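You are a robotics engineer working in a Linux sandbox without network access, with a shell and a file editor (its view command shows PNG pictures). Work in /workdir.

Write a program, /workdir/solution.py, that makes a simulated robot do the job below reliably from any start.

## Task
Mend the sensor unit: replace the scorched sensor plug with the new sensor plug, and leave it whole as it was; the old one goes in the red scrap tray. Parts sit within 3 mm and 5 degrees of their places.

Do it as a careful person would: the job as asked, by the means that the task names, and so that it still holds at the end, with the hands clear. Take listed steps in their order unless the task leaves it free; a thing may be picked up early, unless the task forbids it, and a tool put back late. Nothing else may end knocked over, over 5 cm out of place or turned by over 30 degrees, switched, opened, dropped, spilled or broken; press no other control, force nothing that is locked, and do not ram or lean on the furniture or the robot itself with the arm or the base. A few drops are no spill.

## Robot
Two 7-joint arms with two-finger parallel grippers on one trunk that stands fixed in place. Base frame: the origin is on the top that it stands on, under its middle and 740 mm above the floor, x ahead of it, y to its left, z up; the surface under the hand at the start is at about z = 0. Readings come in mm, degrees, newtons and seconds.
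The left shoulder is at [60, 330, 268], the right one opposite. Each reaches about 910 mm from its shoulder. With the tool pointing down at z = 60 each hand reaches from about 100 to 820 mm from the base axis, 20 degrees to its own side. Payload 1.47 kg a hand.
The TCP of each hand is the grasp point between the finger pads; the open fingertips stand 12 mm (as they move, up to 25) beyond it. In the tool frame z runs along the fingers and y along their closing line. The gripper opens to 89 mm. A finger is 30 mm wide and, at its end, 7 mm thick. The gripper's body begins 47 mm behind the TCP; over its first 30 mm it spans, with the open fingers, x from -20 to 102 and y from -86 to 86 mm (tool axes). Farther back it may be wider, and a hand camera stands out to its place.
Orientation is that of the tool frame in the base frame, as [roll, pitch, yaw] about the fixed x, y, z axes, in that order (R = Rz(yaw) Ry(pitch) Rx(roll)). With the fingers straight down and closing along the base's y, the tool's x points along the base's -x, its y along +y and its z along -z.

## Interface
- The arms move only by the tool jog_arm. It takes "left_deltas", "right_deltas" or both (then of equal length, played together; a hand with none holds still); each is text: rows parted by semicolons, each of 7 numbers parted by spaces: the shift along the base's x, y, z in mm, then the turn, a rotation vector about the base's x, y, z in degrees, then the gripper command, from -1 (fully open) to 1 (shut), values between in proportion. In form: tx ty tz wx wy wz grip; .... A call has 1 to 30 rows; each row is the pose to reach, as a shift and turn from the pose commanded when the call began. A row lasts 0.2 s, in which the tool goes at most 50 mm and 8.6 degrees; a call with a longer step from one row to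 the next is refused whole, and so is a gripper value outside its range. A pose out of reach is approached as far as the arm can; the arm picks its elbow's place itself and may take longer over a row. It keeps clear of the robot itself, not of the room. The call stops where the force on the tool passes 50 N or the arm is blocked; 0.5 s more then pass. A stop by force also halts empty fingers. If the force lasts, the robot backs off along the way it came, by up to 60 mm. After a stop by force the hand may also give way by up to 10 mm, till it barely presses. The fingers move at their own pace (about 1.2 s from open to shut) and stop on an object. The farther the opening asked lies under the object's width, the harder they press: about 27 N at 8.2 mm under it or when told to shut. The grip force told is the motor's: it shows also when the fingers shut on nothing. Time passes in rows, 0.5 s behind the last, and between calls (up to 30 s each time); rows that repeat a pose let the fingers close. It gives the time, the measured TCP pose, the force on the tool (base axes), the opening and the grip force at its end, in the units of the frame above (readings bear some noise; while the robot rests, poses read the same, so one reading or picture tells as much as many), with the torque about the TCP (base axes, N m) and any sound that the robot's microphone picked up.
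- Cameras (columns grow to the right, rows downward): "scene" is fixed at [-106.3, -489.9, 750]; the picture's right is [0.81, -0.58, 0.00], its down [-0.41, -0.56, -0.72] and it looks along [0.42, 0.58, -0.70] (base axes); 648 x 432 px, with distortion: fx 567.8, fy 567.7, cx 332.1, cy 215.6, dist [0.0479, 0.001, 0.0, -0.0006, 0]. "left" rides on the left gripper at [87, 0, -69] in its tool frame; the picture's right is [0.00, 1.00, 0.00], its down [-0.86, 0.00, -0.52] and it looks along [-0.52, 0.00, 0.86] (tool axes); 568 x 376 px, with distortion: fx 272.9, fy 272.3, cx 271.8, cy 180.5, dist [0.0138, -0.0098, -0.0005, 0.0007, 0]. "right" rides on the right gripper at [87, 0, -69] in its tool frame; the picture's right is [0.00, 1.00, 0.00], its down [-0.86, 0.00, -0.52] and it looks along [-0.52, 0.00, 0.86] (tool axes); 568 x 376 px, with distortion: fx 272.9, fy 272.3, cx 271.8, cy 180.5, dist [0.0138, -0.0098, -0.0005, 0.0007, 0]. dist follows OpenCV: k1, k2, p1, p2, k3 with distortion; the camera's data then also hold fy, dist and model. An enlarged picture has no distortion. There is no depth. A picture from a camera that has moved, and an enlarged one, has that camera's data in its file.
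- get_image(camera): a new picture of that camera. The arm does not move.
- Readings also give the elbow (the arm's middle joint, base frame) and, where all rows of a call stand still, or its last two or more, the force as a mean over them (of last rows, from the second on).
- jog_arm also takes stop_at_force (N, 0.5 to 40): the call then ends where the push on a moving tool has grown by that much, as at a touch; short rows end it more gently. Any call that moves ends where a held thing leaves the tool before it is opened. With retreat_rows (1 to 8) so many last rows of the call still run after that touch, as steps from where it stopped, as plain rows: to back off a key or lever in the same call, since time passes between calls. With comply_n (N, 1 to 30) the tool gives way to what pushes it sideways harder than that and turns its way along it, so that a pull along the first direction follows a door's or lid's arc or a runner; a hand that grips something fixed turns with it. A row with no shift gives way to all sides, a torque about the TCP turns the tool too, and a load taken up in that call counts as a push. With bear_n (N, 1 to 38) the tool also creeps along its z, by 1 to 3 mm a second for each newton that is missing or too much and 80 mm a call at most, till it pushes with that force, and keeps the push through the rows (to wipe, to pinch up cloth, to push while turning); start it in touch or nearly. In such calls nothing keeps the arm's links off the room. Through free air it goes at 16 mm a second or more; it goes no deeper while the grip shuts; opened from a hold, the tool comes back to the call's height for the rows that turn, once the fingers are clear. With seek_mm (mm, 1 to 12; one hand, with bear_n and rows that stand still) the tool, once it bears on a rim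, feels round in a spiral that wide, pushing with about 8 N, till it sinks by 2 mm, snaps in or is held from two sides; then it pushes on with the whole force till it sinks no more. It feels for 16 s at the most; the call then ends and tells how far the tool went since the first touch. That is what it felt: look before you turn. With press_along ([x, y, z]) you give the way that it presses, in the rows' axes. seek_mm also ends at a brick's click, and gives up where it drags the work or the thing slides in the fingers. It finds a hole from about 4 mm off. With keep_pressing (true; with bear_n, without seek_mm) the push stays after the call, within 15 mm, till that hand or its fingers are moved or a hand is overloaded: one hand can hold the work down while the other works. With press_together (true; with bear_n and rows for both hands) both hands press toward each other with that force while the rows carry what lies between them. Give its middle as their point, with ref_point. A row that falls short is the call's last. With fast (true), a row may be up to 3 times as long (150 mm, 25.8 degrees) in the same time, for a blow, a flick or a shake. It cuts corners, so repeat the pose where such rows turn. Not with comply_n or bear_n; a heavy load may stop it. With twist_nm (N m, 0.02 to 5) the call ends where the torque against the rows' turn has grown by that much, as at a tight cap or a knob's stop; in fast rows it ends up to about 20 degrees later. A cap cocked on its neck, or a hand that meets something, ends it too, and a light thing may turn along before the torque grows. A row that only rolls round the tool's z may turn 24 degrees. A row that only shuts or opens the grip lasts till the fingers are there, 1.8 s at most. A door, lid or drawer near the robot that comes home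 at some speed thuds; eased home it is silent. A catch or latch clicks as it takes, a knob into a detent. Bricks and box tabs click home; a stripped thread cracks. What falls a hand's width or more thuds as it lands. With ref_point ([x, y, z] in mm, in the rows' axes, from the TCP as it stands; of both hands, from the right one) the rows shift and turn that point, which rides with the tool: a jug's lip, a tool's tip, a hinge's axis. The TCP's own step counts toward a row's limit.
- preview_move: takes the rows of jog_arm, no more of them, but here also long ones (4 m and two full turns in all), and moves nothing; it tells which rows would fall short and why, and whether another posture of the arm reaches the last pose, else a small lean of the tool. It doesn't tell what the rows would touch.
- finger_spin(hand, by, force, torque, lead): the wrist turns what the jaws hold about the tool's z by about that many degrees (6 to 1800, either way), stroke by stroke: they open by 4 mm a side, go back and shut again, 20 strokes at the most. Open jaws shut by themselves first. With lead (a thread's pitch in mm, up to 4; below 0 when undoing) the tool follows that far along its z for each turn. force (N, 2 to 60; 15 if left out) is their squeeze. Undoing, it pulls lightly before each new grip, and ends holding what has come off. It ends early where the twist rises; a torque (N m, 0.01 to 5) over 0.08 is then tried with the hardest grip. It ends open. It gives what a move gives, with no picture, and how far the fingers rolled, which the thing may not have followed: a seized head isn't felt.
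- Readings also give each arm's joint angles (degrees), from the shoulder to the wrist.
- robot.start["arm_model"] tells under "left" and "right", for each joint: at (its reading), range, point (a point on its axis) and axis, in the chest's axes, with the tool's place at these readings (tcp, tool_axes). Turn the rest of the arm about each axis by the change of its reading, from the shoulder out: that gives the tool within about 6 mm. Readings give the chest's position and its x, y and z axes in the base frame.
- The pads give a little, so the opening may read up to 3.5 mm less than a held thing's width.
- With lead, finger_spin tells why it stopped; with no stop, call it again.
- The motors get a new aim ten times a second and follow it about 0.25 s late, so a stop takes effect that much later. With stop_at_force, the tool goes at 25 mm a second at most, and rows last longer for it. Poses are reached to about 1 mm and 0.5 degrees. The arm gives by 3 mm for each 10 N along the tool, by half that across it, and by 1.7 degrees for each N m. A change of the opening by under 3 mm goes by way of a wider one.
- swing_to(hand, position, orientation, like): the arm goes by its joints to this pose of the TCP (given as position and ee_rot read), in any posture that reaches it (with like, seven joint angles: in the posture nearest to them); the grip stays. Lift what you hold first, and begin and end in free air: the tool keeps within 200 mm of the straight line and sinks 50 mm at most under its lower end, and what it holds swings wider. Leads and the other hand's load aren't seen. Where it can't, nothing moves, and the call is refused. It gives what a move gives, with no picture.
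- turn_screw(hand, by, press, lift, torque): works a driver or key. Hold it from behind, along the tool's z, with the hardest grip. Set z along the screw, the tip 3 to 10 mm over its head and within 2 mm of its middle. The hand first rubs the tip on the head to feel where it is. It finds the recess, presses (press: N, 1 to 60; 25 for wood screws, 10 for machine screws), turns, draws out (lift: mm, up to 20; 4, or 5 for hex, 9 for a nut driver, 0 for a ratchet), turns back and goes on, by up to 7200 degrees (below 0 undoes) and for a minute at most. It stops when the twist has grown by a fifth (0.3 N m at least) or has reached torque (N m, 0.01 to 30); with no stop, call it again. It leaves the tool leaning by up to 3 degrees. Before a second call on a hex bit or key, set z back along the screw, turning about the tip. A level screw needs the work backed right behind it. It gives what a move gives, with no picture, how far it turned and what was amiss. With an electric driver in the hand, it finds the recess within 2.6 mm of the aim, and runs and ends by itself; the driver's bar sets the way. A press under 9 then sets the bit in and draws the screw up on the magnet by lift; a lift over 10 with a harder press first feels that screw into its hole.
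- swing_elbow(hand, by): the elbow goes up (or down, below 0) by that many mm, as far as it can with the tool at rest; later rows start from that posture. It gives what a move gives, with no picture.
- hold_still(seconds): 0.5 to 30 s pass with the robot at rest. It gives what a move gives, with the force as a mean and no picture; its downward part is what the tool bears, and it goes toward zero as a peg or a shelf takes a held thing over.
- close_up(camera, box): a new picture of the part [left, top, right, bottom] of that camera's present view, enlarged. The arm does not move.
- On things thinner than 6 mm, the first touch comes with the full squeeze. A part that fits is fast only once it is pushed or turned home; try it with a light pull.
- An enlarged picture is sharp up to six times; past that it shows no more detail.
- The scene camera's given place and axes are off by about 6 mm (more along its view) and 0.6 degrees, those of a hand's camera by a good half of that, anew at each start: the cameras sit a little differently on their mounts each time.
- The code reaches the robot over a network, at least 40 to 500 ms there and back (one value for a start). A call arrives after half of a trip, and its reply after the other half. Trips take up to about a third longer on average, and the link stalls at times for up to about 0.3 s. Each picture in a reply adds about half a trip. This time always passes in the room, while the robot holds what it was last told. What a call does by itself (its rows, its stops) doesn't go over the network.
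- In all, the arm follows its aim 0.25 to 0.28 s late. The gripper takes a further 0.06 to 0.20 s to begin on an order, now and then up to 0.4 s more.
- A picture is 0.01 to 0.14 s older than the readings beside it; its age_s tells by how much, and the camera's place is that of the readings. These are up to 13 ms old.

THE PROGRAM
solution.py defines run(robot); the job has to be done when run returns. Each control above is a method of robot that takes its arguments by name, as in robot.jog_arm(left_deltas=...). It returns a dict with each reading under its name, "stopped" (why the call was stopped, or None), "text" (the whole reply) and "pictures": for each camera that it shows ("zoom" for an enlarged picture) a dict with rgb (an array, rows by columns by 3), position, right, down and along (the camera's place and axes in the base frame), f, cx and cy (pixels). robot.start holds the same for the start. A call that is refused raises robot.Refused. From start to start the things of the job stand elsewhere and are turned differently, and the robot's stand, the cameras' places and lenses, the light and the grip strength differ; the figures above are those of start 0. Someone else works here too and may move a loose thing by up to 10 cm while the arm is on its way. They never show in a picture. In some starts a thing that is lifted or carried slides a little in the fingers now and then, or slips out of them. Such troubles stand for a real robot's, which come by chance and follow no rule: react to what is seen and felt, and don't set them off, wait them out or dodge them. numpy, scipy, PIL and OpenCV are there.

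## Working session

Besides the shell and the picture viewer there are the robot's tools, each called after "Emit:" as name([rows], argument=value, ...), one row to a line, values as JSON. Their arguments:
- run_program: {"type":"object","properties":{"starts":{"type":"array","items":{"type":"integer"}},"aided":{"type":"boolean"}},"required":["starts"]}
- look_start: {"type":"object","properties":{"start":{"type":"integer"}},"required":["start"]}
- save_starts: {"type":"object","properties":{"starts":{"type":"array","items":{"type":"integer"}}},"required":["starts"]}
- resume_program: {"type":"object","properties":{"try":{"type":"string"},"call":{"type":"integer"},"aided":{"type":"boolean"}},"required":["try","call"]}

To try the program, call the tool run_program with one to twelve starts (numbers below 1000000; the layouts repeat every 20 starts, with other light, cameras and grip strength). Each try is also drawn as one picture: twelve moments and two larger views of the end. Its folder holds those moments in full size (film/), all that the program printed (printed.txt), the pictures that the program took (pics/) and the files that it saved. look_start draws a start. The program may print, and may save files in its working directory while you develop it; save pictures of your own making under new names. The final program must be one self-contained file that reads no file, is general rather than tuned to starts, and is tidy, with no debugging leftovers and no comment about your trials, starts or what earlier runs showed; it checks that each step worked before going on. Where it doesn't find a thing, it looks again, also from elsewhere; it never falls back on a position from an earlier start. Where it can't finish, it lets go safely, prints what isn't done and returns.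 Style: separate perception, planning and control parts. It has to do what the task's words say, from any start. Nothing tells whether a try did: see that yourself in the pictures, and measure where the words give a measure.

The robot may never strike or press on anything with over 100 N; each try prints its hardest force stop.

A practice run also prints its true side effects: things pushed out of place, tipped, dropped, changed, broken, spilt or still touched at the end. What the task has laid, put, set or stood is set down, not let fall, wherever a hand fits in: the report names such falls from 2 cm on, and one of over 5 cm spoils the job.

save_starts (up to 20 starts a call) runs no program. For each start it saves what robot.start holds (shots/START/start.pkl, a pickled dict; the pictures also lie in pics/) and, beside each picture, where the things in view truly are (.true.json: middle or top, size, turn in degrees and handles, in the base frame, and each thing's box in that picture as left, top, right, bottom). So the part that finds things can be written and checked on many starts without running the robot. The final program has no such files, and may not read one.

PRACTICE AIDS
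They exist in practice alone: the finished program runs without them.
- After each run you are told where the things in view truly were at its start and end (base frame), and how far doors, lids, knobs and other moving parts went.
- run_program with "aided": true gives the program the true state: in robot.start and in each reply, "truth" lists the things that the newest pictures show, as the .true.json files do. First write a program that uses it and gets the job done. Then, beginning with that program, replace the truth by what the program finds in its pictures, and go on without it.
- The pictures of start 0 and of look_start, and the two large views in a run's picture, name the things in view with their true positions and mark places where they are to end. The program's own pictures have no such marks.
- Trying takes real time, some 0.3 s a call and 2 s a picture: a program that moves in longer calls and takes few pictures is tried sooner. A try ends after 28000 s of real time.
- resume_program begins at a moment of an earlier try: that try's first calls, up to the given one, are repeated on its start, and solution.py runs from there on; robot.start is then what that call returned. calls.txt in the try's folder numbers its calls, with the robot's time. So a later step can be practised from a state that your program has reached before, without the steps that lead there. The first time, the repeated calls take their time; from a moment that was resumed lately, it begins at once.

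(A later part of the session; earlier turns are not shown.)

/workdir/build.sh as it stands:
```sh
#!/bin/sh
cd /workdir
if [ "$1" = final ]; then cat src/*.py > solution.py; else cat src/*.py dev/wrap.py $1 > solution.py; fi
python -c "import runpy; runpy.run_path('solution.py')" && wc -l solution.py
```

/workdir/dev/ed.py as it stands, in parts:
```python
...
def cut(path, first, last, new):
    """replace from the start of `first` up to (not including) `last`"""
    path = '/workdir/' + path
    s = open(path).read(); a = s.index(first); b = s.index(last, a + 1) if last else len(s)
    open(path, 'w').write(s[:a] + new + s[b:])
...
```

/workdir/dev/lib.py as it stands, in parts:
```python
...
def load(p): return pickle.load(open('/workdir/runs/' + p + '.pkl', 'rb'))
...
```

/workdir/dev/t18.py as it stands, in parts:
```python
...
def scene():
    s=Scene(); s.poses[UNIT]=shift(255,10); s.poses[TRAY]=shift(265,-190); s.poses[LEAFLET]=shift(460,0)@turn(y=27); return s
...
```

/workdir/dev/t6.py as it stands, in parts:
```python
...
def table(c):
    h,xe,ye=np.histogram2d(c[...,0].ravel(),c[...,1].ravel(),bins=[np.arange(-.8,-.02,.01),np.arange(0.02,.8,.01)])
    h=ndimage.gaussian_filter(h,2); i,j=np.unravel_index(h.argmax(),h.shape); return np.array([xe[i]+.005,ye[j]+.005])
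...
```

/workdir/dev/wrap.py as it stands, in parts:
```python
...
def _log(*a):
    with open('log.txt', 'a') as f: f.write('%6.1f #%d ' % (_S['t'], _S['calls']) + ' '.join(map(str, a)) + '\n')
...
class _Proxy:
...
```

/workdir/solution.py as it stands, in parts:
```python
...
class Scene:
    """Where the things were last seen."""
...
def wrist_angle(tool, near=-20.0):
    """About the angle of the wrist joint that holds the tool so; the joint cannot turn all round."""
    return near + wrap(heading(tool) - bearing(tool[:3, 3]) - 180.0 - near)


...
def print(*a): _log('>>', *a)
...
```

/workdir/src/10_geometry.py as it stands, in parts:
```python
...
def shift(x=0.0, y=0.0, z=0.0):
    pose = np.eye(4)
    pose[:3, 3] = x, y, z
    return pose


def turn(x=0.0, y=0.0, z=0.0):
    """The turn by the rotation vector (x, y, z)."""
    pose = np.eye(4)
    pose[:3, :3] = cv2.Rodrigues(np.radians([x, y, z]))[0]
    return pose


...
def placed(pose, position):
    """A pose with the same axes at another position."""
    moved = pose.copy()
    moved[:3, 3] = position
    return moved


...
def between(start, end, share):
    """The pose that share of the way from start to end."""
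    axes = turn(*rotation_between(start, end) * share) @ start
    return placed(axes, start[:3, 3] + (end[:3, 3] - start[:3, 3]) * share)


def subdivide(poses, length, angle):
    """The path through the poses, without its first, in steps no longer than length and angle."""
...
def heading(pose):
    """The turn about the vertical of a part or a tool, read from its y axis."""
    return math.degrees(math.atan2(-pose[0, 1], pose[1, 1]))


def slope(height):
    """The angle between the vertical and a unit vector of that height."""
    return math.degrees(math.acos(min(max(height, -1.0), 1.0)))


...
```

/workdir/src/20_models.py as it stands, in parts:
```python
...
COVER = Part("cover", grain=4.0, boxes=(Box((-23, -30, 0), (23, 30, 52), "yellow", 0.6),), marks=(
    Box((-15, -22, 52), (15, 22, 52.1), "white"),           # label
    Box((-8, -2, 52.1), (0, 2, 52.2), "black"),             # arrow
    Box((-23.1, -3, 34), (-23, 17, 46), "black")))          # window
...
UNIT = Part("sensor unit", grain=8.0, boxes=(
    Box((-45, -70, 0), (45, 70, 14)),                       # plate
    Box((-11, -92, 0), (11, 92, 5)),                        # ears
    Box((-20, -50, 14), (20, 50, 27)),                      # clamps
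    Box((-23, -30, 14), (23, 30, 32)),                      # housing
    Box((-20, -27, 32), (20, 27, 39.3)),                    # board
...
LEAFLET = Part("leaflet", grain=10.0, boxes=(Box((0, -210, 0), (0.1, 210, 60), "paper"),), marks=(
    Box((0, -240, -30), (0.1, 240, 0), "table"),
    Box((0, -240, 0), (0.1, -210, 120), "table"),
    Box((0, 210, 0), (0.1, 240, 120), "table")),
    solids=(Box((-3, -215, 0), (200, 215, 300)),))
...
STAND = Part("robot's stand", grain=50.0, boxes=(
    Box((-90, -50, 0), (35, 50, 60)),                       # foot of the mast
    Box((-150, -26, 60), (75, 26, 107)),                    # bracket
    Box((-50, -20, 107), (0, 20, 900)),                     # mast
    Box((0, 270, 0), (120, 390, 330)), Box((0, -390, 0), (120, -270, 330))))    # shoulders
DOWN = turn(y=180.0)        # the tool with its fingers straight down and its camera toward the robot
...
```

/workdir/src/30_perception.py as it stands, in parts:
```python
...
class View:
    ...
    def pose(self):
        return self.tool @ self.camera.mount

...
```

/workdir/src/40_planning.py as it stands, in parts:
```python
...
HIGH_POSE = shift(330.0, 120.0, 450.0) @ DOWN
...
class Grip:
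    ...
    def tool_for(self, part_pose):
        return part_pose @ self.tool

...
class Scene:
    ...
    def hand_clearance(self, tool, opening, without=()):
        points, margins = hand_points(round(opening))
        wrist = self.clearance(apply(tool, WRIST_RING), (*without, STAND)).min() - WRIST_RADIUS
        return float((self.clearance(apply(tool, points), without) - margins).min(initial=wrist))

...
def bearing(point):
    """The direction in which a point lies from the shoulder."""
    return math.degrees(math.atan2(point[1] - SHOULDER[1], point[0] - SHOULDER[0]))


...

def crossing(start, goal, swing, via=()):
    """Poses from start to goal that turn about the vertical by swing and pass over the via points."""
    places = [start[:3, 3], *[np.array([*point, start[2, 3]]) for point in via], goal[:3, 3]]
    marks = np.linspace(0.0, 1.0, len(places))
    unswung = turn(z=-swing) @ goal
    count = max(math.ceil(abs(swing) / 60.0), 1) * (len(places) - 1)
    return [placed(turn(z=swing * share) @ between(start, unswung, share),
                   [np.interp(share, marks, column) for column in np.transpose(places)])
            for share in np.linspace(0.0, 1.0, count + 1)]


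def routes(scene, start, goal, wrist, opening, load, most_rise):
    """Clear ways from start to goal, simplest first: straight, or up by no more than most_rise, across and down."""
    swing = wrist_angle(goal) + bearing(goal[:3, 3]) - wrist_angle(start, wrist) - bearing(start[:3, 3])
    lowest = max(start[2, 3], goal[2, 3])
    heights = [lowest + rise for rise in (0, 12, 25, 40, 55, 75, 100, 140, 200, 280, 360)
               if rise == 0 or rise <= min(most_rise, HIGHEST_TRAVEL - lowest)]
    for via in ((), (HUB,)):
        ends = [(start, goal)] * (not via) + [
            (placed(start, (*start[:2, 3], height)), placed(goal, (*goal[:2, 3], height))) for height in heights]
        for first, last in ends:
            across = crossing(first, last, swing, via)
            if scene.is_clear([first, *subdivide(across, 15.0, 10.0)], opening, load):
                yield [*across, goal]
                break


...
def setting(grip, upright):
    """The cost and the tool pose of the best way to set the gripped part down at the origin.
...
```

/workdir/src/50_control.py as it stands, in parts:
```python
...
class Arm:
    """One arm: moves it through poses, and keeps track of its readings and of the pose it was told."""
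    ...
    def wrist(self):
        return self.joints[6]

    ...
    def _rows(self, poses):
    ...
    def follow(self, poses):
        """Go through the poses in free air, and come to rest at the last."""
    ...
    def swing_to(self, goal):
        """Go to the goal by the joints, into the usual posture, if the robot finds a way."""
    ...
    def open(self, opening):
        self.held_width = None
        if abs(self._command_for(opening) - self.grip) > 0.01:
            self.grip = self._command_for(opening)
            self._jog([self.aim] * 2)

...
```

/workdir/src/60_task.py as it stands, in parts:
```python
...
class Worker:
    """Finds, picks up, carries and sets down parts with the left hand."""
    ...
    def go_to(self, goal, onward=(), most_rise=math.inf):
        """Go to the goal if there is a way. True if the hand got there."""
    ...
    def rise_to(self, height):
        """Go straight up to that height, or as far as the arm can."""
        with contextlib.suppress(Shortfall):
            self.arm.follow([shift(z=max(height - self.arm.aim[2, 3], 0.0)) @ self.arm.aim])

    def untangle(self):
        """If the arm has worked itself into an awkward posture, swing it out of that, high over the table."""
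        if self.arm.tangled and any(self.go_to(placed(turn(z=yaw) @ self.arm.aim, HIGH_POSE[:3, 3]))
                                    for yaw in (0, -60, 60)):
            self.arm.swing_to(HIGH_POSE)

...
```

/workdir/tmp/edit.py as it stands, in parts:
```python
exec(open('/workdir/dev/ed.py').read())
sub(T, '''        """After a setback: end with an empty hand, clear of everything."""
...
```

View /workdir/tmp/a.png

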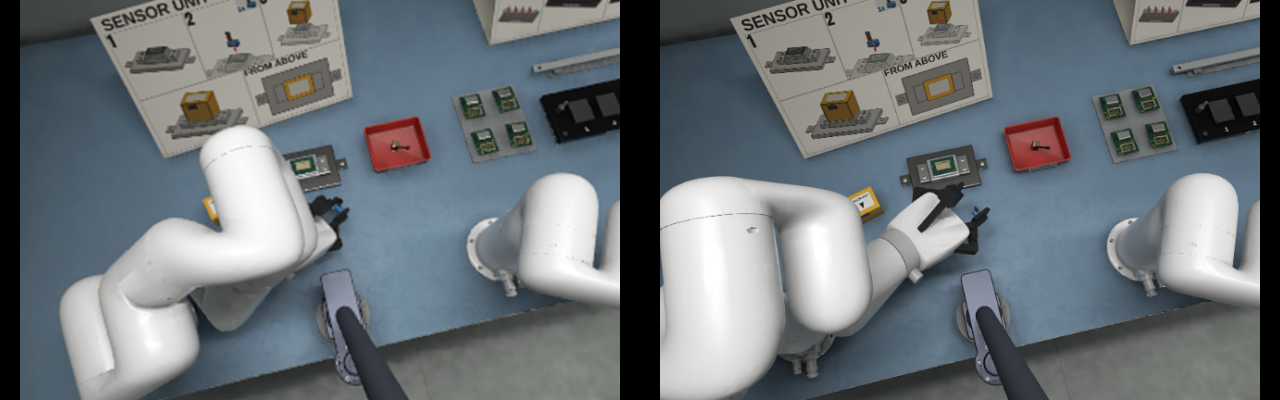

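```bash
cd /workdir && cat > dev/e13.py <<'EOF'

def run(robot):
    arm = Arm(robot, "left")
    _log(np.round(arm.pose, 2), arm.joints, robot.start["left_elbow"], 'tilt', slope(-arm.pose[2, 2]), 'hd', heading(arm.pose))
    def pv(tag, poses):
        r = robot.preview_move(**arm._rows(poses))
        _log(tag, r['text'][:330].replace('\n', ' '))
    for h in (5, 20, 50, 80, 100, 136, 200):
        pv('up %d' % h, [shift(z=h) @ arm.aim])
    pv('up 200 in steps', subdivide([arm.aim, shift(z=200) @ arm.aim], 20, 10))
    up = placed(turn(z=heading(arm.aim) - 180) @ DOWN, arm.aim[:3, 3] + (0, 0, 80))
    pv('upright', [up])
    pv('back 60', [arm.aim @ shift(z=-60)])
EOF
./build.sh dev/e13.py; cat src/10_geometry.py | sed -n 1,140p
```

```text
1810 solution.py
"""Replace the scorched plug of the sensor unit and close the unit again.

Lengths are in mm, angles in degrees, forces in N. Poses are 4 x 4 matrices in the base frame.
A part's frame has its origin in the middle of its foot, z up, and -x out of its front (the side
with the cover's window and the plug's key).

The left hand does the work. Each step is a loop of: find the part in pictures, stop if it is where
it belongs, otherwise pick it up as it lies and bring it nearer to that. A part that was moved or
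has slipped out of the fingers is therefore simply found and fetched again.
"""
import contextlib
import itertools
import math
from dataclasses import dataclass, replace
from functools import cached_property, lru_cache

import cv2
import numpy as np
from scipy import ndimage, optimize
from scipy.spatial.transform import Rotation


# ======================================================================================
# Geometry
# ======================================================================================

def shift(x=0.0, y=0.0, z=0.0):
    pose = np.eye(4)
    pose[:3, 3] = x, y, z
    return pose


def turn(x=0.0, y=0.0, z=0.0):
    """The turn by the rotation vector (x, y, z)."""
    pose = np.eye(4)
    pose[:3, :3] = cv2.Rodrigues(np.radians([x, y, z]))[0]
    return pose


def nudge(step):
    """The small motion (x, y, z, turn about x, y, z)."""
    return shift(*step[:3]) @ turn(*step[3:])


def placed(pose, position):
    """A pose with the same axes at another position."""
    moved = pose.copy()
    moved[:3, 3] = position
    return moved


def apply(pose, points):
    return np.asarray(points, float) @ pose[:3, :3].T + pose[:3, 3]


def invert(pose):
    return np.linalg.inv(pose)


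def rotation_between(start, end):
    """The rotation vector, in base axes, that turns one pose's axes into the other's."""
    return Rotation.from_matrix(end[:3, :3] @ start[:3, :3].T).as_rotvec(degrees=True)


def angle_between(start, end):
    return float(np.linalg.norm(rotation_between(start, end)))


def distance_between(start, end):
    return float(np.linalg.norm(end[:3, 3] - start[:3, 3]))


def between(start, end, share):
    """The pose that share of the way from start to end."""
    axes = turn(*rotation_between(start, end) * share) @ start
    return placed(axes, start[:3, 3] + (end[:3, 3] - start[:3, 3]) * share)


def subdivide(poses, length, angle):
    """The path through the poses, without its first, in steps no longer than length and angle."""
    steps = []
    for start, end in zip(poses, poses[1:]):
        count = math.ceil(max(distance_between(start, end) / length, angle_between(start, end) / angle) - 1e-6)
        steps += [between(start, end, (step + 1) / count) for step in range(count)]
    return steps or [poses[-1]]


def heading(pose):
    """The turn about the vertical of a part or a tool, read from its y axis."""
    return math.degrees(math.atan2(-pose[0, 1], pose[1, 1]))


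def slope(height):
    """The angle between the vertical and a unit vector of that height."""
    return math.degrees(math.acos(min(max(height, -1.0), 1.0)))


def wrap(angle):
    return (angle + 180.0) % 360.0 - 180.0


def directions(count):
    """Unit vectors spread evenly over all directions."""
    heights = np.linspace(-1.0, 1.0, count)
    angles = np.arange(count) * math.pi * (3.0 - math.sqrt(5.0))
    return np.column_stack([np.sqrt(1.0 - heights ** 2) * wave(angles) for wave in (np.cos, np.sin)] + [heights])


RING = np.array([turn(z=angle)[:3, 0] for angle in range(0, 360, 30)])      # level unit vectors all round


@dataclass(frozen=True)
class Box:
    """A box of one colour, with edges rounded by bevel."""
    low: tuple
    high: tuple
    colour: str = ""
    bevel: float = 0.0

    @cached_property
    def corners(self):
        return np.array(list(itertools.product(*zip(self.low, self.high))), float)

    @cached_property
    def middle(self):
        return self.corners.mean(axis=0)

    def distance(self, points):
        """How far each point lies outside the box."""
        outside = np.maximum(np.subtract(self.low, points), np.subtract(points, self.high))
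        return np.linalg.norm(np.maximum(outside, 0.0), axis=-1)

    def hides(self, eye, points):
        """Whether the box stands between the eye and each point."""
        rays = points - eye
        rays = np.where(np.abs(rays) < 1e-9, 1e-9, rays)
        near, far = (self.low - eye) / rays, (self.high - eye) / rays
        enter, leave = np.minimum(near, far).max(axis=1), np.maximum(near, far).min(axis=1)
        return (enter < leave) & (enter < 1.0) & (leave > 0.0)
```

Emit:
resume_program(try="030_start52", call=230, aided=true)

```text
start 52: the program ran to its end; ended at 358 s after 10 calls; force stops 0; side effects: none; picture: runs/031_start52/film.png
truly, at the start (base frame, mm): new sensor plug middle [178.0, 5.0, 19.0], turned 79.0 degrees; unit cover middle [305.0, 10.0, 58.0], turned -90.0 degrees; red scrap tray top [315.0, -190.0, 3.0], turned -90.0 degrees; sensor unit leaflet middle [519.0, 90.0, 133.0], turned -83.0 degrees; red scrap tray middle [315.0, -190.0, 15.0], turned -90.0 degrees; sensor board middle [367.0, -373.0, 17.0], turned -91.0 degrees; sensor board middle [283.0, -373.0, 17.0], turned -88.0 degrees; board rest middle [325.0, -410.0, 6.0], turned -90.0 degrees; sensor board middle [367.0, -447.0, 17.0], turned -87.0 degrees; sensor board middle [283.0, -447.0, 17.0], turned -93.0 degrees
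truly, at the end (base frame, mm): new sensor plug middle [238.0, -40.0, 11.0], turned 70.0 degrees; unit cover middle [261.0, 180.0, 26.0], turned -75.0 degrees; scorched sensor plug middle [312.0, -185.0, 23.0], turned 162.0 degrees; red scrap tray top [315.0, -190.0, 3.0], turned -90.0 degrees; red scrap tray middle [315.0, -190.0, 15.0], turned -90.0 degrees; sensor unit leaflet middle [519.0, 90.0, 133.0], turned -83.0 degrees; board carrier middle [300.0, -670.0, 31.0], turned -90.0 degrees; sensor board middle [283.0, -373.0, 17.0], turned -88.0 degrees; sensor board middle [283.0, -447.0, 17.0], turned -93.0 degrees; clamp bar middle [420.0, -670.0, 17.0], turned -90.0 degrees; sensor board middle [367.0, -373.0, 17.0], turned -91.0 degrees; sensor board middle [367.0, -447.0, 17.0], turned -87.0 degrees; bar rest middle [420.0, -670.0, 6.0], turned -90.0 degrees; board rest middle [325.0, -410.0, 6.0], turned -90.0 degrees
```

```bash
cd /workdir && cat runs/031_start52/log.txt
```

```text
   0.0 #0 [[  0.24  -0.86   0.45 182.8 ]
 [ -0.4   -0.51  -0.76  -9.9 ]
 [  0.89   0.    -0.46  34.  ]
 [  0.     0.     0.     1.  ]] [97.1, 54.3, -9.8, 166.0, 24.0, -94.6, 25.7] [33.9, 63.2, 398.1] tilt 62.4 hd 120.8
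   0.0 #0 up 5 every row is in reach
   0.0 #0 up 20 every row is in reach
   0.0 #0 up 50 every row is in reach
   0.0 #0 up 80 every row is in reach
   0.0 #0 up 100 every row is in reach
   0.0 #0 up 136 left hand would fall short: row 1 (row 1: the arm would meet the robot's body; short by 28.0 mm and 0.0 degrees; another posture of the arm reaches the last pose)
   0.0 #0 up 200 left hand would fall short: row 1 (row 1: the arm would meet the robot's body; short by 88.0 mm and 0.0 degrees; another posture of the arm reaches the last pose)
   0.0 #0 up 200 in steps left hand would fall short: row 6, 7, 8, 9, 10 (row 6: the arm would meet the robot's body; short by 6.0 mm and 0.0 degrees; another posture of the arm reaches the last pose)
   0.0 #0 upright left hand would fall short: row 1 (row 1: the arm would meet the robot's body; short by 78.0 mm and 175.0 degrees; another posture of the arm reaches the last pose)
   0.0 #0 back 60 left hand would fall short: row 1 (row 1: the arm would meet the robot's body; short by 59.0 mm and 0.0 degrees; no clear posture reaches the last pose from here; it does with the tool turned by [4.0, -6.0, 13.0] degrees about the base axes)
```

```bash
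cd /workdir && python -c "
import pickle,glob
s=pickle.load(open(sorted(glob.glob('shots/*/start.pkl'))[0],'rb'))
m=s['arm_model']['left']
import pprint; pprint.pprint(m, width=200)
"; grep -n "WRIST" src/20_models.py; cut -c1-190 runs/030_start40/log.txt | grep -v "preview:" 
```

```text
{'at': [40.1, -12.34, -13.36, 117.8, -2.94, 74.24, -152.14],
 'axis': [[0.0, 0.0, -1.0], [0.6442, 0.7649, 0.0], [0.1635, -0.1377, -0.9769], [0.454, 0.8896, -0.0494], [-0.851, 0.4494, 0.2717], [0.467, 0.8843, 0.0], [0.0, 0.0, 1.0]],
 'point': [[60.0, 330.0, 0.0], [60.0, 330.0, 0.0], [12.1, 370.3, 286.3], [58.1, 347.5, 297.2], [370.0, 187.3, 278.6], [370.0, 187.3, 278.6], [437.2, 151.8, 181.6]],
 'range': [[-175.0, 175.0], [-116.0, 118.0], [-175.0, 175.0], [-3.0, 181.0], [-175.0, 175.0], [-95.0, 178.0], [-175.0, 175.0]],
 'slides': [False, False, False, False, False, False, False],
 'tcp': [437.2, 151.8, 31.8],
 'tool_axes': [[-1.0, -0.0004, 0.0], [-0.0004, 1.0, 0.0], [0.0, 0.0, -1.0]]}
129:WRIST_RING = 76.0 * RING + (0.0, 0.0, -247.0)
130:WRIST_RADIUS = 45.0         # of the arm's last bend, which lies somewhere on that ring in the tool frame
  27.2 #19 leaflet [360. -64.  -6.] 8.5s 1
  27.2 #19 standing cover [212.8 -34.6  58. ] hd -0.4 lean 0.0 | err [7.8 5.4 0. ] yaw -0 tilt 0 [0.95, 0.69, 0.6] False
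  27.2 #19 standing scrap tr [ 223.9 -232.4   15. ] hd -179.8 lean 0.0 | err [ 8.9  7.6 -0. ] yaw -180 tilt 0 [0.13, 0.96, 0.89] False
  27.2 #19 standing new sens [354.  176.8  19. ] hd 42.6 lean 0.0 | err [4.  3.8 0. ] yaw 8 tilt 0 [-0.13, 0.61, 0.91] False
  63.5 #36 calib [205. -40.  58.] hd 0.2 lean 0.0 | err [ 0. -0.  0.] yaw 0 tilt 0 [-3.6 -2.3 -3.2] 4 9.2s 2
  75.0 #44 locate cover [204.9 -39.8  58.1] hd 0.2 lean 0.0 | err [-0.1  0.2  0.1] yaw 0 tilt 0 [0.97, 0.95] m1.68  3
  85.9 #49 still True 0.98 4
  91.4 #51 shut 60 59.8 [204.8 -39.9  79.9] hd 0 tilt 0
  93.5 #52    jog_arm {'stop_at_force': 25.0} [206.1, -39.5, 92.0] w 59.8 F [-0.3, -1.0, -0.1] ['heard: pop']
 105.7 #57    jog_arm {'stop_at_force': 3.5} [220.0, 139.4, 47.8] w 59.8 F [-0.2, -0.1, 1.0] ['stopped in row 16 (left hand): the force on the tool changed by as much as was asked; the ']
 118.1 #68 locate cover [220.3 139.5  26. ] hd 18.5 lean 0.0 | err [0.3 0.5 0. ] yaw 0 tilt 0 [0.98, 0.9] m1.75  5
 118.1 #68 >> Done: take the cover off.
 133.8 #77 locate scorched [203.8 -39.7  59.1] hd 0.3 lean 0.0 | err [-0.2  0.3  0.1] yaw 0 tilt 0 [0.96, 0.94] m1.54  6
 142.6 #82 still True 0.97 7
 149.1 #84 shut 24 24.1 [205.  -39.7  71.5] hd 0 tilt 0
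 151.1 #85    jog_arm {'stop_at_force': 25.0} [205.1, -40.3, 83.2] w 24.1 F [0.3, 0.8, 0.0] ['heard: pop']
 156.3 #89 standing scrap tr [ 214.4 -241.8   15. ] hd 0.7 lean 0.0 | err [-0.6 -1.8  0. ] yaw 1 tilt 0 [0.87] 8
 163.3 #93 standing scrap tr [ 215.9 -240.4   15. ] hd -178.9 lean 0.0 | err [ 0.9 -0.4  0. ] yaw -179 tilt 0 [0.83] 9
 171.4 #95    jog_arm {'stop_at_force': 3.5} [215.6, -242.3, 35.8] w 24.1 F [0.4, 0.8, -0.4] ['stopped in row 15 (left hand): the force on the tool changed by as much as was asked; the ']
 186.8 #107 locate scorched [ 214.5 -240.9   23.2] hd -44.3 lean 0.0 | err [0.5 0.1 0.2] yaw 2 tilt 0 [0.91, 0.83] m1.49  10
 186.8 #108 standing scrap tr [ 214.8 -240.7   15. ] hd -179.8 lean 0.0 | err [-0.2 -0.7  0. ] yaw -180 tilt 0 [0.88] 11
 186.8 #108 >> Done: put the scorched plug in the scrap tray.
 202.7 #116 locate new sens [350.2 173.2  18.9] hd 35.5 lean 0.0 | err [ 0.2  0.2 -0.1] yaw 1 tilt 0 [0.92, 0.88] m1.67  12
 211.6 #121 still True 0.97 13
 217.9 #123 shut 24 23.7 [351.1 173.8  31.6] hd 35 tilt 0
 231.5 #129 DROP None 23.7 [271.  57.  94.] rel unit [66. 97.] opening 0.0
 231.5 #129 >> Trying again: dropped.
 243.9 #140 locate new sens [269.7  56.7  19.2] hd 14.7 lean 0.0 | err [-0.3 -0.3  0.2] yaw -0 tilt 0 [0.9, 0.94] m1.76  14
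 252.8 #145 still True 0.98 15
 259.3 #147 shut 24 24.1 [270.8  56.5  31.3] hd 15 tilt 0
 271.3 #153 DROP None 24.1 [223. -14.  93.] rel unit [18. 26.] opening 0.0
 271.3 #153 >> Trying again: dropped.
 294.7 #174 locate new sens [247.4  92.7   7.4] hd 92.4 lean 90.0 | err [-0.6 -0.3  0.4] yaw -1 tilt 90 [0.91, 0.91] m1.72  16
 308.9 #179 still True 0.89 17
 313.9 #181 shut 24.2 24.1 [247.8  81.4  27.3] hd 92 tilt 0
 327.6 #187 DROP None 24.1 [333. 194.  99.] rel unit [128. 234.] opening 0.4
 327.6 #187 >> Trying again: dropped.
 340.6 #198 locate new sens [332.5 182.2   4.7] hd -39.5 lean 100.0 | err [ 0.5 -0.8 -0.3] yaw 0 tilt 100 [0.87, 0.93] m1.61  18
 359.4 #204 still True 0.97 19
 364.0 #206 shut 24.2 24.2 [332.4 184.8  30.5] hd -40 tilt 15
 374.8 #211    jog_arm {} [340.2, 194.5, 130.8] w 32.1 F [0.4, 0.2, -0.8] ['heard: thud']
 376.6 #212 DROP None 24.2 [340. 194. 131.] rel unit [135. 235.] opening 0.0
 376.6 #212 >> Trying again: dropped.
 397.8 #231 locate new sens [343.6 239.1   7.8] hd 115.4 lean 90.0 | err [-0.4  0.1  0.8] yaw 0 tilt 90 [0.91, 0.89] m1.60  20
 415.6 #237 still True 0.97 21
 420.8 #239 shut 24.2 24.1 [343.9 239.6  27.3] hd -65 tilt 5
 442.4 #246    jog_arm {'stop_at_force': 3.5} [351.3, 248.8, 27.4] w 24.1 F [0.1, -0.5, 0.7] ['stopped in row 16 (left hand): the force on the tool changed by as much as was asked; the ']
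 465.2 #264 locate new sens [342.9 241.6  19.2] hd -141.8 lean 0.0 | err [-0.1 -0.4  0.2] yaw 1 tilt 0 [0.93, 0.91] m1.75  22
 482.0 #275 still True 0.98 23
 488.5 #277 shut 24 24.0 [342.5 241.2  31.9] hd 38 tilt 0
 490.5 #280 >> Trying again: there is no way to bring the new sensor plug to its seat.
 506.7 #286    jog_arm {'stop_at_force': 3.5} [339.1, 239.7, 32.1] w 24.0 F [0.2, -1.1, -0.3] ['stopped in row 15 (left hand): the force on the tool changed by as much as was asked; the ']
 526.0 #309 locate new sens [338.7 239.7  19. ] hd -2.7 lean 0.0 | err [ 0.7 -0.3  0. ] yaw -1 tilt 0 [0.85, 0.97] m1.72  24
 538.7 #320 still True 0.98 25
 545.1 #322 shut 24 24.1 [340.2 239.6  31.6] hd 177 tilt 0
 547.2 #325 >> Trying again: there is no way to bring the new sensor plug to its seat.
 561.8 #333    jog_arm {'stop_at_force': 3.5} [338.8, 240.5, 52.8] w 24.1 F [1.1, -0.5, -0.1] ['left hand out of reach, approached as far as the arm can: row 2 (row 2: joint 6, 7 at its ']
 561.8 #333 SHORT None [-1.5  0.1 31.2] [-0.2 -0.1 -0.6] True
 565.2 #334    jog_arm {'stop_at_force': 3.5} [339.4, 241.2, 31.5] w 24.1 F [-0.5, 0.8, 0.4] ['stopped in row 13 (left hand): the force on the tool changed by as much as was asked; the ']
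 568.5 #336    jog_arm {} [337.5, 243.6, 121.3] w 40.1 F [0.5, -0.6, 1.1] ['left hand out of reach, approached as far as the arm can: row 4 (row 4: joint 6, 7 at its ']
 568.5 #336 SHORT None [ -1.3   3.1 -28.7] [0. 0. 0.] True
 569.9 #337 SHORT None [ 0.  -0.1 -0.2] [ 0.1  0.1 -0.1] False
 583.0 #357 locate new sens [338.7 239.6  19.2] hd 56.6 lean 0.0 | err [ 0.7 -0.4  0.2] yaw -0 tilt 0 [0.97, 0.9] m1.80  26
 599.7 #368 still True 0.98 27
 606.0 #370 shut 24 24.0 [338.6 240.9  31.8] hd 57 tilt 0
 612.5 #373    jog_arm {} [247.2, 43.4, 94.0] w 0.1 F [0.8, 0.5, -0.2] ['stopped in row 16 (left hand): the held thing left the tool; the commanded pose is now the']
 612.5 #373 >> Trying again: the part slipped in the fingers.
 641.2 #398 locate new sens [282.3 120.2  18.9] hd 33.2 lean 0.0 | err [ 0.3  0.2 -0.1] yaw 0 tilt 0 [0.97, 0.91] m1.80  28
 657.4 #409 still True 0.98 29
 663.7 #411 shut 24 23.8 [284.3 120.3  31.4] hd 33 tilt 0
 671.2 #416 held new sens [203.2 -39.1  81.4] hd 0.1 lean 0.4 | err [ 0.2 -0.1  0.4] yaw 0 tilt 1 (0.85, array([-0. , -0.3,  0.4]), 0.4) 30
 680.3 #420    jog_arm {'stop_at_force': 6.0} [205.2, -39.8, 70.9] w 23.8 F [0.7, 0.9, 1.0] ['heard: snap', 'stopped in row 12 (left hand): the force on the tool changed by as much as was as
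 699.3 #437 locate new sens [204.  -39.9  58.7] hd 0.1 lean 0.0 | err [ 0.   0.1 -0.3] yaw 0 tilt 0 [0.97, 0.74] m1.73  31
 699.3 #437 >> Done: fit the new plug.
 719.0 #457 locate cover [220.6 139.2  26. ] hd 18.6 lean 0.0 | err [ 0.6  0.2 -0. ] yaw 1 tilt 0 [0.93, 0.94] m1.74  32
 738.1 #468 still True 0.98 33
 743.6 #470 shut 60 59.6 [221.  139.5  47. ] hd 19 tilt 0
 751.6 #475 held cover [205.8 -38.2 122.6] hd 0.1 lean 0.2 | err [-0.2 -0.2 -0.4] yaw 0 tilt 0 (0.9, array([ 0. , -0. , -0.1]), 0.2) 34
 763.5 #479    jog_arm {'stop_at_force': 6.0} [205.6, -40.1, 79.1] w 59.6 F [0.8, -0.2, -1.7] ['heard: snap', 'stopped in row 16 (left hand): the force on the tool changed by as much as was 
 782.0 #496 locate cover [204.8 -40.1  57.9] hd 0.2 lean 0.0 | err [-0.2 -0.1 -0.1] yaw 0 tilt 0 [1.0, 0.99] m1.88  35
 782.0 #496 >> Done: put the cover back.
 791.3 #498 END real 1092s previews 165 j3 -148.5 20.9 j7 -162.1 175.6
```

```bash
cd /workdir && cat > tmp/p.py <<'EOF'
exec(open('/workdir/dev/ed.py').read())
cut(L, 'def crossing(start, goal, swing, via=()):', 'def routes(', '''def is_tilted(tool):
    return slope(-tool[2, 2]) > 20.0


def points_outward(tool):
    """Whether the fingers point away from the shoulder, for which the arm has to fold up and flip its wrist."""
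    return (turn(z=-bearing(tool[:3, 3])) @ tool)[0, 2] > 0.35


def plumb(tool):
    """The tool at the same place and heading, with tilted fingers turned straight down."""
    return placed(turn(z=heading(tool)) @ DOWN, tool[:3, 3]) if is_tilted(tool) else tool


def crossing(start, goal, swing, via=()):
    """Poses from start to goal that turn about the vertical by swing, plumb if that is far, and pass over via."""
    first, last = (plumb(start), plumb(goal)) if abs(swing) > 45.0 else (start, goal)
    places = [start[:3, 3], *[np.array([*point, start[2, 3]]) for point in via], goal[:3, 3]]
    marks = np.linspace(0.0, 1.0, len(places))
    unswung = turn(z=-swing) @ last
    count = max(math.ceil(abs(swing) / 60.0), 1) * (len(places) - 1)
    return [start, *[placed(turn(z=swing * share) @ between(first, unswung, share),
                            [np.interp(share, marks, column) for column in np.transpose(places)])
                     for share in np.linspace(0.0, 1.0, count + 1)], goal]


''')
EOF
cat dev/ed.py
```

```text
def sub(path, old, new, count=1):
    path = '/workdir/' + path
    s = open(path).read()
    assert s.count(old) >= 1, (path, old)
    open(path, 'w').write(s.replace(old, new, count))
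def cut(path, first, last, new):
    """replace from the start of `first` up to (not including) `last`"""
    path = '/workdir/' + path
    s = open(path).read(); a = s.index(first); b = s.index(last, a + 1) if last else len(s)
    open(path, 'w').write(s[:a] + new + s[b:])
G, M, P, L, C, T = ['src/' + n + '.py' for n in ('10_geometry', '20_models', '30_perception', '40_planning', '50_control', '60_task')]
```

```bash
cd /workdir && cat >> tmp/p.py <<'EOF'
sub(L, '''    if slope(-tool[2, 2]) > 20.0:       # the arm bends best with tilted fingers pointing back toward it
''', '''    if is_tilted(tool):     # the arm bends best with tilted fingers pointing back toward it
''')
sub(L, '''            if scene.hand_clearance(pose, opening, (grip.part,)) >= 0.0:
''', '''            if not points_outward(pose) and scene.hand_clearance(pose, opening, (grip.part,)) >= 0.0:
''')
sub(L, '''        return setting(grip, upright)[0] + 0.5 * slope(-grip.tool_for(pose)[2, 2]) + 100.0 * weak + 0.3 * off_centre
''', '''        tool = grip.tool_for(pose)
        awkward = 0.5 * slope(-tool[2, 2]) + 40.0 * points_outward(tool)
        return setting(grip, upright)[0] + awkward + 100.0 * weak + 0.3 * off_centre
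''')
cut(T, '    def untangle(self):', '    # ---- looking', '''    def untangle(self):
        """If the arm has worked itself into an awkward posture, swing it out of that, high over the table."""
        if not self.arm.tangled:
            return
        self.rise_to(150.0)
        if any(self.go_to(placed(turn(z=yaw) @ axes, HIGH_POSE[:3, 3]))
               for axes in (plumb(self.arm.aim), self.arm.aim) for yaw in (0, -60, 60)):
            self.arm.swing_to(HIGH_POSE)

''')
EOF
python tmp/p.py && cat > dev/e13.py <<'EOF'

def run(robot):
    w = Worker(_Proxy(robot))
    arm = w.arm
    arm._usual_joints = [40.1, -12.3, -13.4, 117.8, -2.9, 74.2, -152.1]
    w.scene.poses[UNIT] = shift(305, 10, 0); w.scene.poses[COVER] = shift(260, 180, 0); w.scene.poses[LEAFLET] = shift(422, 78, 0) @ turn(z=7)
    _log(arm.joints)
    w.untangle()
    _log(arm.joints, np.round(arm.pose, 2))
EOF
./build.sh dev/e13.py; grep -n "def locate_leaflet" -A32 src/30_perception.py | tail -12
```

```text
1826 solution.py
374-    """The poses that fit the part's body alone; its dark bits mislead where the ground is dark too."""
375-    stances = [turn(x=roll) @ turn(y=pitch) for roll in (0, 30, 60, 90) for pitch in (0, 45, 90, 135)]
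376-    spread = np.array([part.grain] * 3 + [10, 10, 10])
377-    body, _ = match(part.bare_body, views, poses_at(part, point, stances), spread, stages=5)
378-    middle = refine(part.bare_body, views, body, FREE_SLACK) @ shift(*part.body.middle)
379-    return [refine(part, views, middle @ turn(y=pitch) @ turn(z=yaw) @ shift(*-part.body.middle), FREE_SLACK)
380-            for pitch in (0, 90, 180, 270) for yaw in (0, 180)]
381-
382-
383-def locate(part, views, point, expected):
384-    """The pose and merit of a part that lies anyhow with its body at about the point.
385-
```

Emit:
resume_program(try="030_start52", call=230, aided=true)

```text
start 52: the program crashed; ended at 357 s after 0 calls; force stops 0; side effects: none; picture: runs/032_start52/film.png
truly, at the start (base frame, mm): new sensor plug middle [178.0, 5.0, 19.0], turned 79.0 degrees; unit cover middle [305.0, 10.0, 58.0], turned -90.0 degrees; red scrap tray top [315.0, -190.0, 3.0], turned -90.0 degrees; sensor unit leaflet middle [519.0, 90.0, 133.0], turned -83.0 degrees; red scrap tray middle [315.0, -190.0, 15.0], turned -90.0 degrees; sensor board middle [367.0, -373.0, 17.0], turned -91.0 degrees; sensor board middle [283.0, -373.0, 17.0], turned -88.0 degrees; board rest middle [325.0, -410.0, 6.0], turned -90.0 degrees; sensor board middle [367.0, -447.0, 17.0], turned -87.0 degrees; sensor board middle [283.0, -447.0, 17.0], turned -93.0 degrees
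truly, at the end (base frame, mm): new sensor plug middle [238.0, -40.0, 11.0], turned 70.0 degrees; unit cover middle [261.0, 180.0, 26.0], turned -75.0 degrees; scorched sensor plug middle [312.0, -185.0, 23.0], turned 162.0 degrees; red scrap tray top [315.0, -190.0, 3.0], turned -90.0 degrees; red scrap tray middle [315.0, -190.0, 15.0], turned -90.0 degrees; sensor unit leaflet middle [519.0, 90.0, 133.0], turned -83.0 degrees; board carrier middle [300.0, -670.0, 31.0], turned -90.0 degrees; sensor board middle [283.0, -373.0, 17.0], turned -88.0 degrees; sensor board middle [283.0, -447.0, 17.0], turned -93.0 degrees; clamp bar middle [420.0, -670.0, 17.0], turned -90.0 degrees; sensor board middle [367.0, -373.0, 17.0], turned -91.0 degrees; sensor board middle [367.0, -447.0, 17.0], turned -87.0 degrees; bar rest middle [420.0, -670.0, 6.0], turned -90.0 degrees; board rest middle [325.0, -410.0, 6.0], turned -90.0 degrees
Traceback (most recent call last):
  File "solution.py", line 1820, in run
    w = Worker(_Proxy(robot))
  File "solution.py", line 1320, in __init__
    self.eye = Eye(self.arm)
               ~~~^^^^^^^^^^
  File "solution.py", line 1286, in __init__
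    self.camera = Camera(arm.robot.start["pictures"][arm.side], arm.pose)
                         ~~~~~~~~~~~~~~~~~~~~~~~~~~~^^^^^^^^^^
KeyError: 'left'
```

```bash
cd /workdir && sed -i 's/    w = Worker(_Proxy(robot))/    p = _Proxy(robot); p.start = robot.get_image(camera="left"); w = Worker(p)/' dev/e13.py && ./build.sh dev/e13.py
```

```text
1826 solution.py
```

Emit:
resume_program(try="030_start52", call=230, aided=true)

```text
start 52: the program crashed; ended at 357 s after 1 calls; force stops 0; side effects: none; picture: runs/033_start52/film.png
truly, at the start (base frame, mm): new sensor plug middle [178.0, 5.0, 19.0], turned 79.0 degrees; unit cover middle [305.0, 10.0, 58.0], turned -90.0 degrees; red scrap tray top [315.0, -190.0, 3.0], turned -90.0 degrees; sensor unit leaflet middle [519.0, 90.0, 133.0], turned -83.0 degrees; red scrap tray middle [315.0, -190.0, 15.0], turned -90.0 degrees; sensor board middle [367.0, -373.0, 17.0], turned -91.0 degrees; sensor board middle [283.0, -373.0, 17.0], turned -88.0 degrees; board rest middle [325.0, -410.0, 6.0], turned -90.0 degrees; sensor board middle [367.0, -447.0, 17.0], turned -87.0 degrees; sensor board middle [283.0, -447.0, 17.0], turned -93.0 degrees
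truly, at the end (base frame, mm): new sensor plug middle [238.0, -40.0, 11.0], turned 70.0 degrees; unit cover middle [261.0, 180.0, 26.0], turned -75.0 degrees; scorched sensor plug middle [312.0, -185.0, 23.0], turned 162.0 degrees; red scrap tray top [315.0, -190.0, 3.0], turned -90.0 degrees; red scrap tray middle [315.0, -190.0, 15.0], turned -90.0 degrees; sensor unit leaflet middle [519.0, 90.0, 133.0], turned -83.0 degrees; board carrier middle [300.0, -670.0, 31.0], turned -90.0 degrees; sensor board middle [283.0, -373.0, 17.0], turned -88.0 degrees; sensor board middle [283.0, -447.0, 17.0], turned -93.0 degrees; clamp bar middle [420.0, -670.0, 17.0], turned -90.0 degrees; sensor board middle [367.0, -373.0, 17.0], turned -91.0 degrees; sensor board middle [367.0, -447.0, 17.0], turned -87.0 degrees; bar rest middle [420.0, -670.0, 6.0], turned -90.0 degrees; board rest middle [325.0, -410.0, 6.0], turned -90.0 degrees
Traceback (most recent call last):
  File "solution.py", line 1820, in run
    p = _Proxy(robot); p.start = robot.get_image(camera="left"); w = Worker(p)
                                                                     ~~~~~~^^^
  File "solution.py", line 1319, in __init__
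    self.arm = Arm(robot, "left")
               ~~~^^^^^^^^^^^^^^^
  File "solution.py", line 1141, in __init__
    self._read(robot.start)
    ~~~~~~~~~~^^^^^^^^^^^^^
  File "solution.py", line 1167, in _read
    self.pose = shift(*reply[self.side + "_position"])
                       ~~~~~^^^^^^^^^^^^^^^^^^^^^^^^^
KeyError: 'left_position'
```

```bash
cd /workdir && cat runs/033_start52/log.txt
```

```text
cat: runs/033_start52/log.txt: No such file or directory
```

```bash
cd /workdir && sed -i 's/p.start = robot.get_image(camera="left")/p.start = {**robot.start, "pictures": robot.get_image(camera="left")["pictures"]}/' dev/e13.py && ./build.sh dev/e13.py
```

```text
1826 solution.py
```

Emit:
resume_program(try="030_start52", call=230, aided=true)

```text
start 52: the program ran to its end; ended at 363 s after 15 calls; force stops 0; side effects: none; picture: runs/034_start52/film.png
truly, at the start (base frame, mm): new sensor plug middle [178.0, 5.0, 19.0], turned 79.0 degrees; unit cover middle [305.0, 10.0, 58.0], turned -90.0 degrees; red scrap tray top [315.0, -190.0, 3.0], turned -90.0 degrees; sensor unit leaflet middle [519.0, 90.0, 133.0], turned -83.0 degrees; red scrap tray middle [315.0, -190.0, 15.0], turned -90.0 degrees; sensor board middle [367.0, -373.0, 17.0], turned -91.0 degrees; sensor board middle [283.0, -373.0, 17.0], turned -88.0 degrees; board rest middle [325.0, -410.0, 6.0], turned -90.0 degrees; sensor board middle [367.0, -447.0, 17.0], turned -87.0 degrees; sensor board middle [283.0, -447.0, 17.0], turned -93.0 degrees
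truly, at the end (base frame, mm): new sensor plug middle [238.0, -40.0, 11.0], turned 70.0 degrees; unit cover middle [261.0, 180.0, 26.0], turned -75.0 degrees; scorched sensor plug middle [312.0, -185.0, 23.0], turned 162.0 degrees; red scrap tray top [315.0, -190.0, 3.0], turned -90.0 degrees; red scrap tray middle [315.0, -190.0, 15.0], turned -90.0 degrees; sensor unit leaflet middle [519.0, 90.0, 133.0], turned -83.0 degrees; board carrier middle [300.0, -670.0, 31.0], turned -90.0 degrees; sensor board middle [283.0, -447.0, 17.0], turned -93.0 degrees; sensor board middle [283.0, -373.0, 17.0], turned -88.0 degrees; clamp bar middle [420.0, -670.0, 17.0], turned -90.0 degrees; sensor board middle [367.0, -447.0, 17.0], turned -87.0 degrees; bar rest middle [420.0, -670.0, 6.0], turned -90.0 degrees; board rest middle [325.0, -410.0, 6.0], turned -90.0 degrees; sensor board middle [367.0, -373.0, 17.0], turned -91.0 degrees
```

```bash
cd /workdir && cat runs/034_start52/log.txt
```

```text
   0.0 #0 [97.1, 54.3, -9.8, 166.0, 24.0, -94.6, 25.7]
 360.8 #3    preview: left hand would fall short: row 1, 2 (row 1: the arm would meet the robot's body; short by 299.0 mm and 0.0 de
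 360.8 #4    preview: left hand would fall short: row 1, 2, 3 (row 1: the arm would meet the robot's body; short by 299.0 mm and 0.0
 360.8 #5    preview: left hand would fall short: row 1, 2, 3, 4 (row 1: the arm would meet the robot's body; short by 299.0 mm and 
 360.8 #6    preview: left hand would fall short: row 1, 2, 3, 4, 5, 6 (row 1: the arm would meet the robot's body; short by 299.0 m
 360.8 #7    preview: left hand would fall short: row 1, 2, 3 (row 1: the arm would meet the robot's body; short by 299.0 mm and 0.0
 360.8 #8    preview: left hand would fall short: row 1, 2, 3, 4 (row 1: the arm would meet the robot's body; short by 299.0 mm and 
 360.8 #9    preview: left hand would fall short: row 1, 2 (row 1: the arm would meet the robot's body; short by 299.0 mm and 0.0 de
 360.8 #10    preview: left hand would fall short: row 1, 2, 3 (row 1: the arm would meet the robot's body; short by 299.0 mm and 0.0
 360.8 #11    preview: left hand would fall short: row 1, 2, 3, 4, 5 (row 1: the arm would meet the robot's body; short by 299.0 mm a
 360.8 #12    preview: left hand would fall short: row 1, 2, 3, 4, 5, 6, 7 (row 1: the arm would meet the robot's body; short by 299.
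 360.8 #13    preview: left hand would fall short: row 1, 2, 3, 4 (row 1: the arm would meet the robot's body; short by 299.0 mm and 
 360.8 #14    preview: left hand would fall short: row 1, 2, 3, 4, 5 (row 1: the arm would meet the robot's body; short by 299.0 mm a
 360.8 #14 [123.5, 10.7, -33.0, 180.9, 26.8, -68.3, 10.7] [[  0.24  -0.86   0.46 182.6 ]
 [ -0.4   -0.51  -0.76 -10.4 ]
 [  0.89  -0.    -0.46 151.2 ]
 [  0.     0.     0.     1.  ]]
```

```bash
cd /workdir && grep -n "STAND" -B1 -A4 src/20_models.py | head -40; ./build.sh final; cat > tmp/t.py <<'EOF'
import sys; sys.path.insert(0,'/workdir')
from solution import *
sc=Scene(); sc.poses[UNIT] = shift(305, 10, 0); sc.poses[COVER] = shift(260, 180, 0); sc.poses[LEAFLET] = shift(422, 78, 0) @ turn(z=7)
p=np.array([[0.24,-0.86,0.46,182.6],[-0.4,-0.51,-0.76,-10.4],[0.89,0,-0.46,151.2],[0,0,0,1]])
u,_,v=np.linalg.svd(p[:3,:3]); p[:3,:3]=u@v
for yaw in (0,-60,60):
    goal=placed(turn(z=yaw)@plumb(p),HIGH_POSE[:3,3])
    swing = wrist_angle(goal) + bearing(goal[:3, 3]) - wrist_angle(p, 10.7) - bearing(p[:3, 3])
    st=[p,*subdivide(crossing(p,goal,swing),15,10)]
    print(yaw, swing, [round(sc.hand_clearance(t,40)) for t in st])
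    print([round(sc.hand_clearance(t,40,(STAND,))) for t in st])
EOF
python tmp/t.py
```

```text
118-
119:STAND = Part("robot's stand", grain=50.0, boxes=(
120-    Box((-90, -50, 0), (35, 50, 60)),                       # foot of the mast
121-    Box((-150, -26, 60), (75, 26, 107)),                    # bracket
122-    Box((-50, -20, 107), (0, 20, 900)),                     # mast
123-    Box((0, 270, 0), (120, 390, 330)), Box((0, -390, 0), (120, -270, 330))))    # shoulders
1734 solution.py
0 0.0 [-2, -4, -6, -6, -4, 15, 15, 15, 15, 15, 15, 15, 15, 15, 15, 15, 15, 15, 15, 15, 15, 15, 15, 15, 15]
[15, 15, 15, 15, 15, 15, 15, 15, 15, 15, 15, 15, 15, 15, 15, 15, 15, 15, 15, 15, 15, 15, 15, 15, 15]
-60 -60.000000000000014 [-2, 12, 15, 15, 15, 15, 15, 15, 15, 15, 15, 15, 15, 15, 15, 15, 15, 15, 15, 15, 15, 15, 15, 15, 15, 15, 15, 15, 15, 15, 15, 15]
[15, 15, 15, 15, 15, 15, 15, 15, 15, 15, 15, 15, 15, 15, 15, 15, 15, 15, 15, 15, 15, 15, 15, 15, 15, 15, 15, 15, 15, 15, 15, 15]
60 60.0 [-2, 12, 15, 15, 15, 15, 15, 15, 15, 15, 15, 15, 15, 15, 15, 15, 15, 15, 15, 15, 15, 15, 15, 15, 15, 15, 15, 15, 15, 15, 15, 15]
[15, 15, 15, 15, 15, 15, 15, 15, 15, 15, 15, 15, 15, 15, 15, 15, 15, 15, 15, 15, 15, 15, 15, 15, 15, 15, 15, 15, 15, 15, 15, 15]
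```

```bash
cd /workdir && sed -i 's/    _log(arm.joints)$/    del w.scene.poses[STAND]; _log(arm.joints)/' dev/e13.py && ./build.sh dev/e13.py
```

```text
1826 solution.py
```

Emit:
resume_program(try="030_start52", call=230, aided=true)

```text
start 52: the program ran to its end; ended at 363 s after 15 calls; force stops 0; side effects: none; picture: runs/035_start52/film.png
truly, at the start (base frame, mm): new sensor plug middle [178.0, 5.0, 19.0], turned 79.0 degrees; unit cover middle [305.0, 10.0, 58.0], turned -90.0 degrees; red scrap tray top [315.0, -190.0, 3.0], turned -90.0 degrees; sensor unit leaflet middle [519.0, 90.0, 133.0], turned -83.0 degrees; red scrap tray middle [315.0, -190.0, 15.0], turned -90.0 degrees; sensor board middle [367.0, -373.0, 17.0], turned -91.0 degrees; sensor board middle [283.0, -373.0, 17.0], turned -88.0 degrees; board rest middle [325.0, -410.0, 6.0], turned -90.0 degrees; sensor board middle [367.0, -447.0, 17.0], turned -87.0 degrees; sensor board middle [283.0, -447.0, 17.0], turned -93.0 degrees
truly, at the end (base frame, mm): new sensor plug middle [238.0, -40.0, 11.0], turned 70.0 degrees; unit cover middle [261.0, 180.0, 26.0], turned -75.0 degrees; scorched sensor plug middle [312.0, -185.0, 23.0], turned 162.0 degrees; red scrap tray top [315.0, -190.0, 3.0], turned -90.0 degrees; red scrap tray middle [315.0, -190.0, 15.0], turned -90.0 degrees; sensor unit leaflet middle [519.0, 90.0, 133.0], turned -83.0 degrees; board carrier middle [300.0, -670.0, 31.0], turned -90.0 degrees; sensor board middle [283.0, -447.0, 17.0], turned -93.0 degrees; sensor board middle [283.0, -373.0, 17.0], turned -88.0 degrees; clamp bar middle [420.0, -670.0, 17.0], turned -90.0 degrees; sensor board middle [367.0, -447.0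, 17.0], turned -87.0 degrees; bar rest middle [420.0, -670.0, 6.0], turned -90.0 degrees; board rest middle [325.0, -410.0, 6.0], turned -90.0 degrees; sensor board middle [367.0, -373.0, 17.0], turned -91.0 degrees
```

```bash
cd /workdir && cat runs/035_start52/log.txt
```

```text
   0.0 #0 [97.1, 54.3, -9.8, 166.0, 24.0, -94.6, 25.7]
 360.5 #3    preview: left hand would fall short: row 1 (row 1: joint 4 at its end (1 is at the shoulder); short by 358.0 mm and 63.
 360.5 #4    preview: left hand would fall short: row 1, 2, 3 (row 1: the arm would meet the robot's body; short by 299.0 mm and 0.0
 360.5 #5    preview: left hand would fall short: row 1, 2, 3 (row 1: the arm would meet the robot's body; short by 0.0 mm and 63.0 
 360.5 #6    preview: left hand would fall short: row 1, 2, 3, 4, 5, 6 (row 1: the arm would meet the robot's body; short by 299.0 m
 360.5 #7    preview: left hand would fall short: row 1, 2 (row 1: the arm would meet the robot's body; short by 0.0 mm and 63.0 deg
 360.5 #8    preview: left hand would fall short: row 1, 2, 3, 4 (row 1: the arm would meet the robot's body; short by 299.0 mm and 
 360.5 #9    preview: left hand would fall short: row 1 (row 1: joint 4 at its end (1 is at the shoulder); short by 358.0 mm and 0.0
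 360.5 #10    preview: left hand would fall short: row 1, 2, 3 (row 1: the arm would meet the robot's body; short by 299.0 mm and 0.0
 360.5 #11    preview: left hand would fall short: row 1, 2, 3, 4 (row 1: the arm would meet the robot's body; short by 0.0 mm and 63
 360.5 #12    preview: left hand would fall short: row 1, 2, 3, 4, 5, 6, 7 (row 1: the arm would meet the robot's body; short by 299.
 360.5 #13    preview: left hand would fall short: row 1, 2, 3 (row 1: the arm would meet the robot's body; short by 0.0 mm and 63.0 
 360.5 #14    preview: left hand would fall short: row 1, 2, 3, 4, 5 (row 1: the arm would meet the robot's body; short by 299.0 mm a
 360.5 #14 [123.1, 10.7, -32.8, 180.8, 26.5, -68.3, 10.7] [[  0.24  -0.86   0.45 182.8 ]
 [ -0.4   -0.51  -0.76 -10.7 ]
 [  0.89  -0.    -0.46 151.2 ]
 [  0.     0.     0.     1.  ]]
```

```bash
cd /workdir && cat > dev/e13.py <<'EOF'

def run(robot):
    arm = Arm(robot, "left")
    def pv(tag, poses):
        r = robot.preview_move(**arm._rows(poses))
        _log(tag, r['text'][:200].replace('\n', ' '))
    for h in (0, 30, 60, 90):
        up = shift(z=h) @ arm.aim
        pv('up %d plumb' % h, [up, plumb(up)])
        pv('up %d plumb rising' % h, [up, plumb(shift(z=60) @ up)])
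        pv('up %d out' % h, [up, up @ shift(z=60), plumb(up @ shift(z=60))])
    pv('plumb at 150', [plumb(shift(z=116) @ arm.aim), placed(plumb(arm.aim), HIGH_POSE[:3, 3])])
    arm.follow([shift(z=60) @ arm.aim]); _log(arm.joints)
    arm.follow([plumb(shift(z=60) @ arm.aim)]); _log(arm.joints)
EOF
./build.sh dev/e13.py
```

```text
1831 solution.py
```

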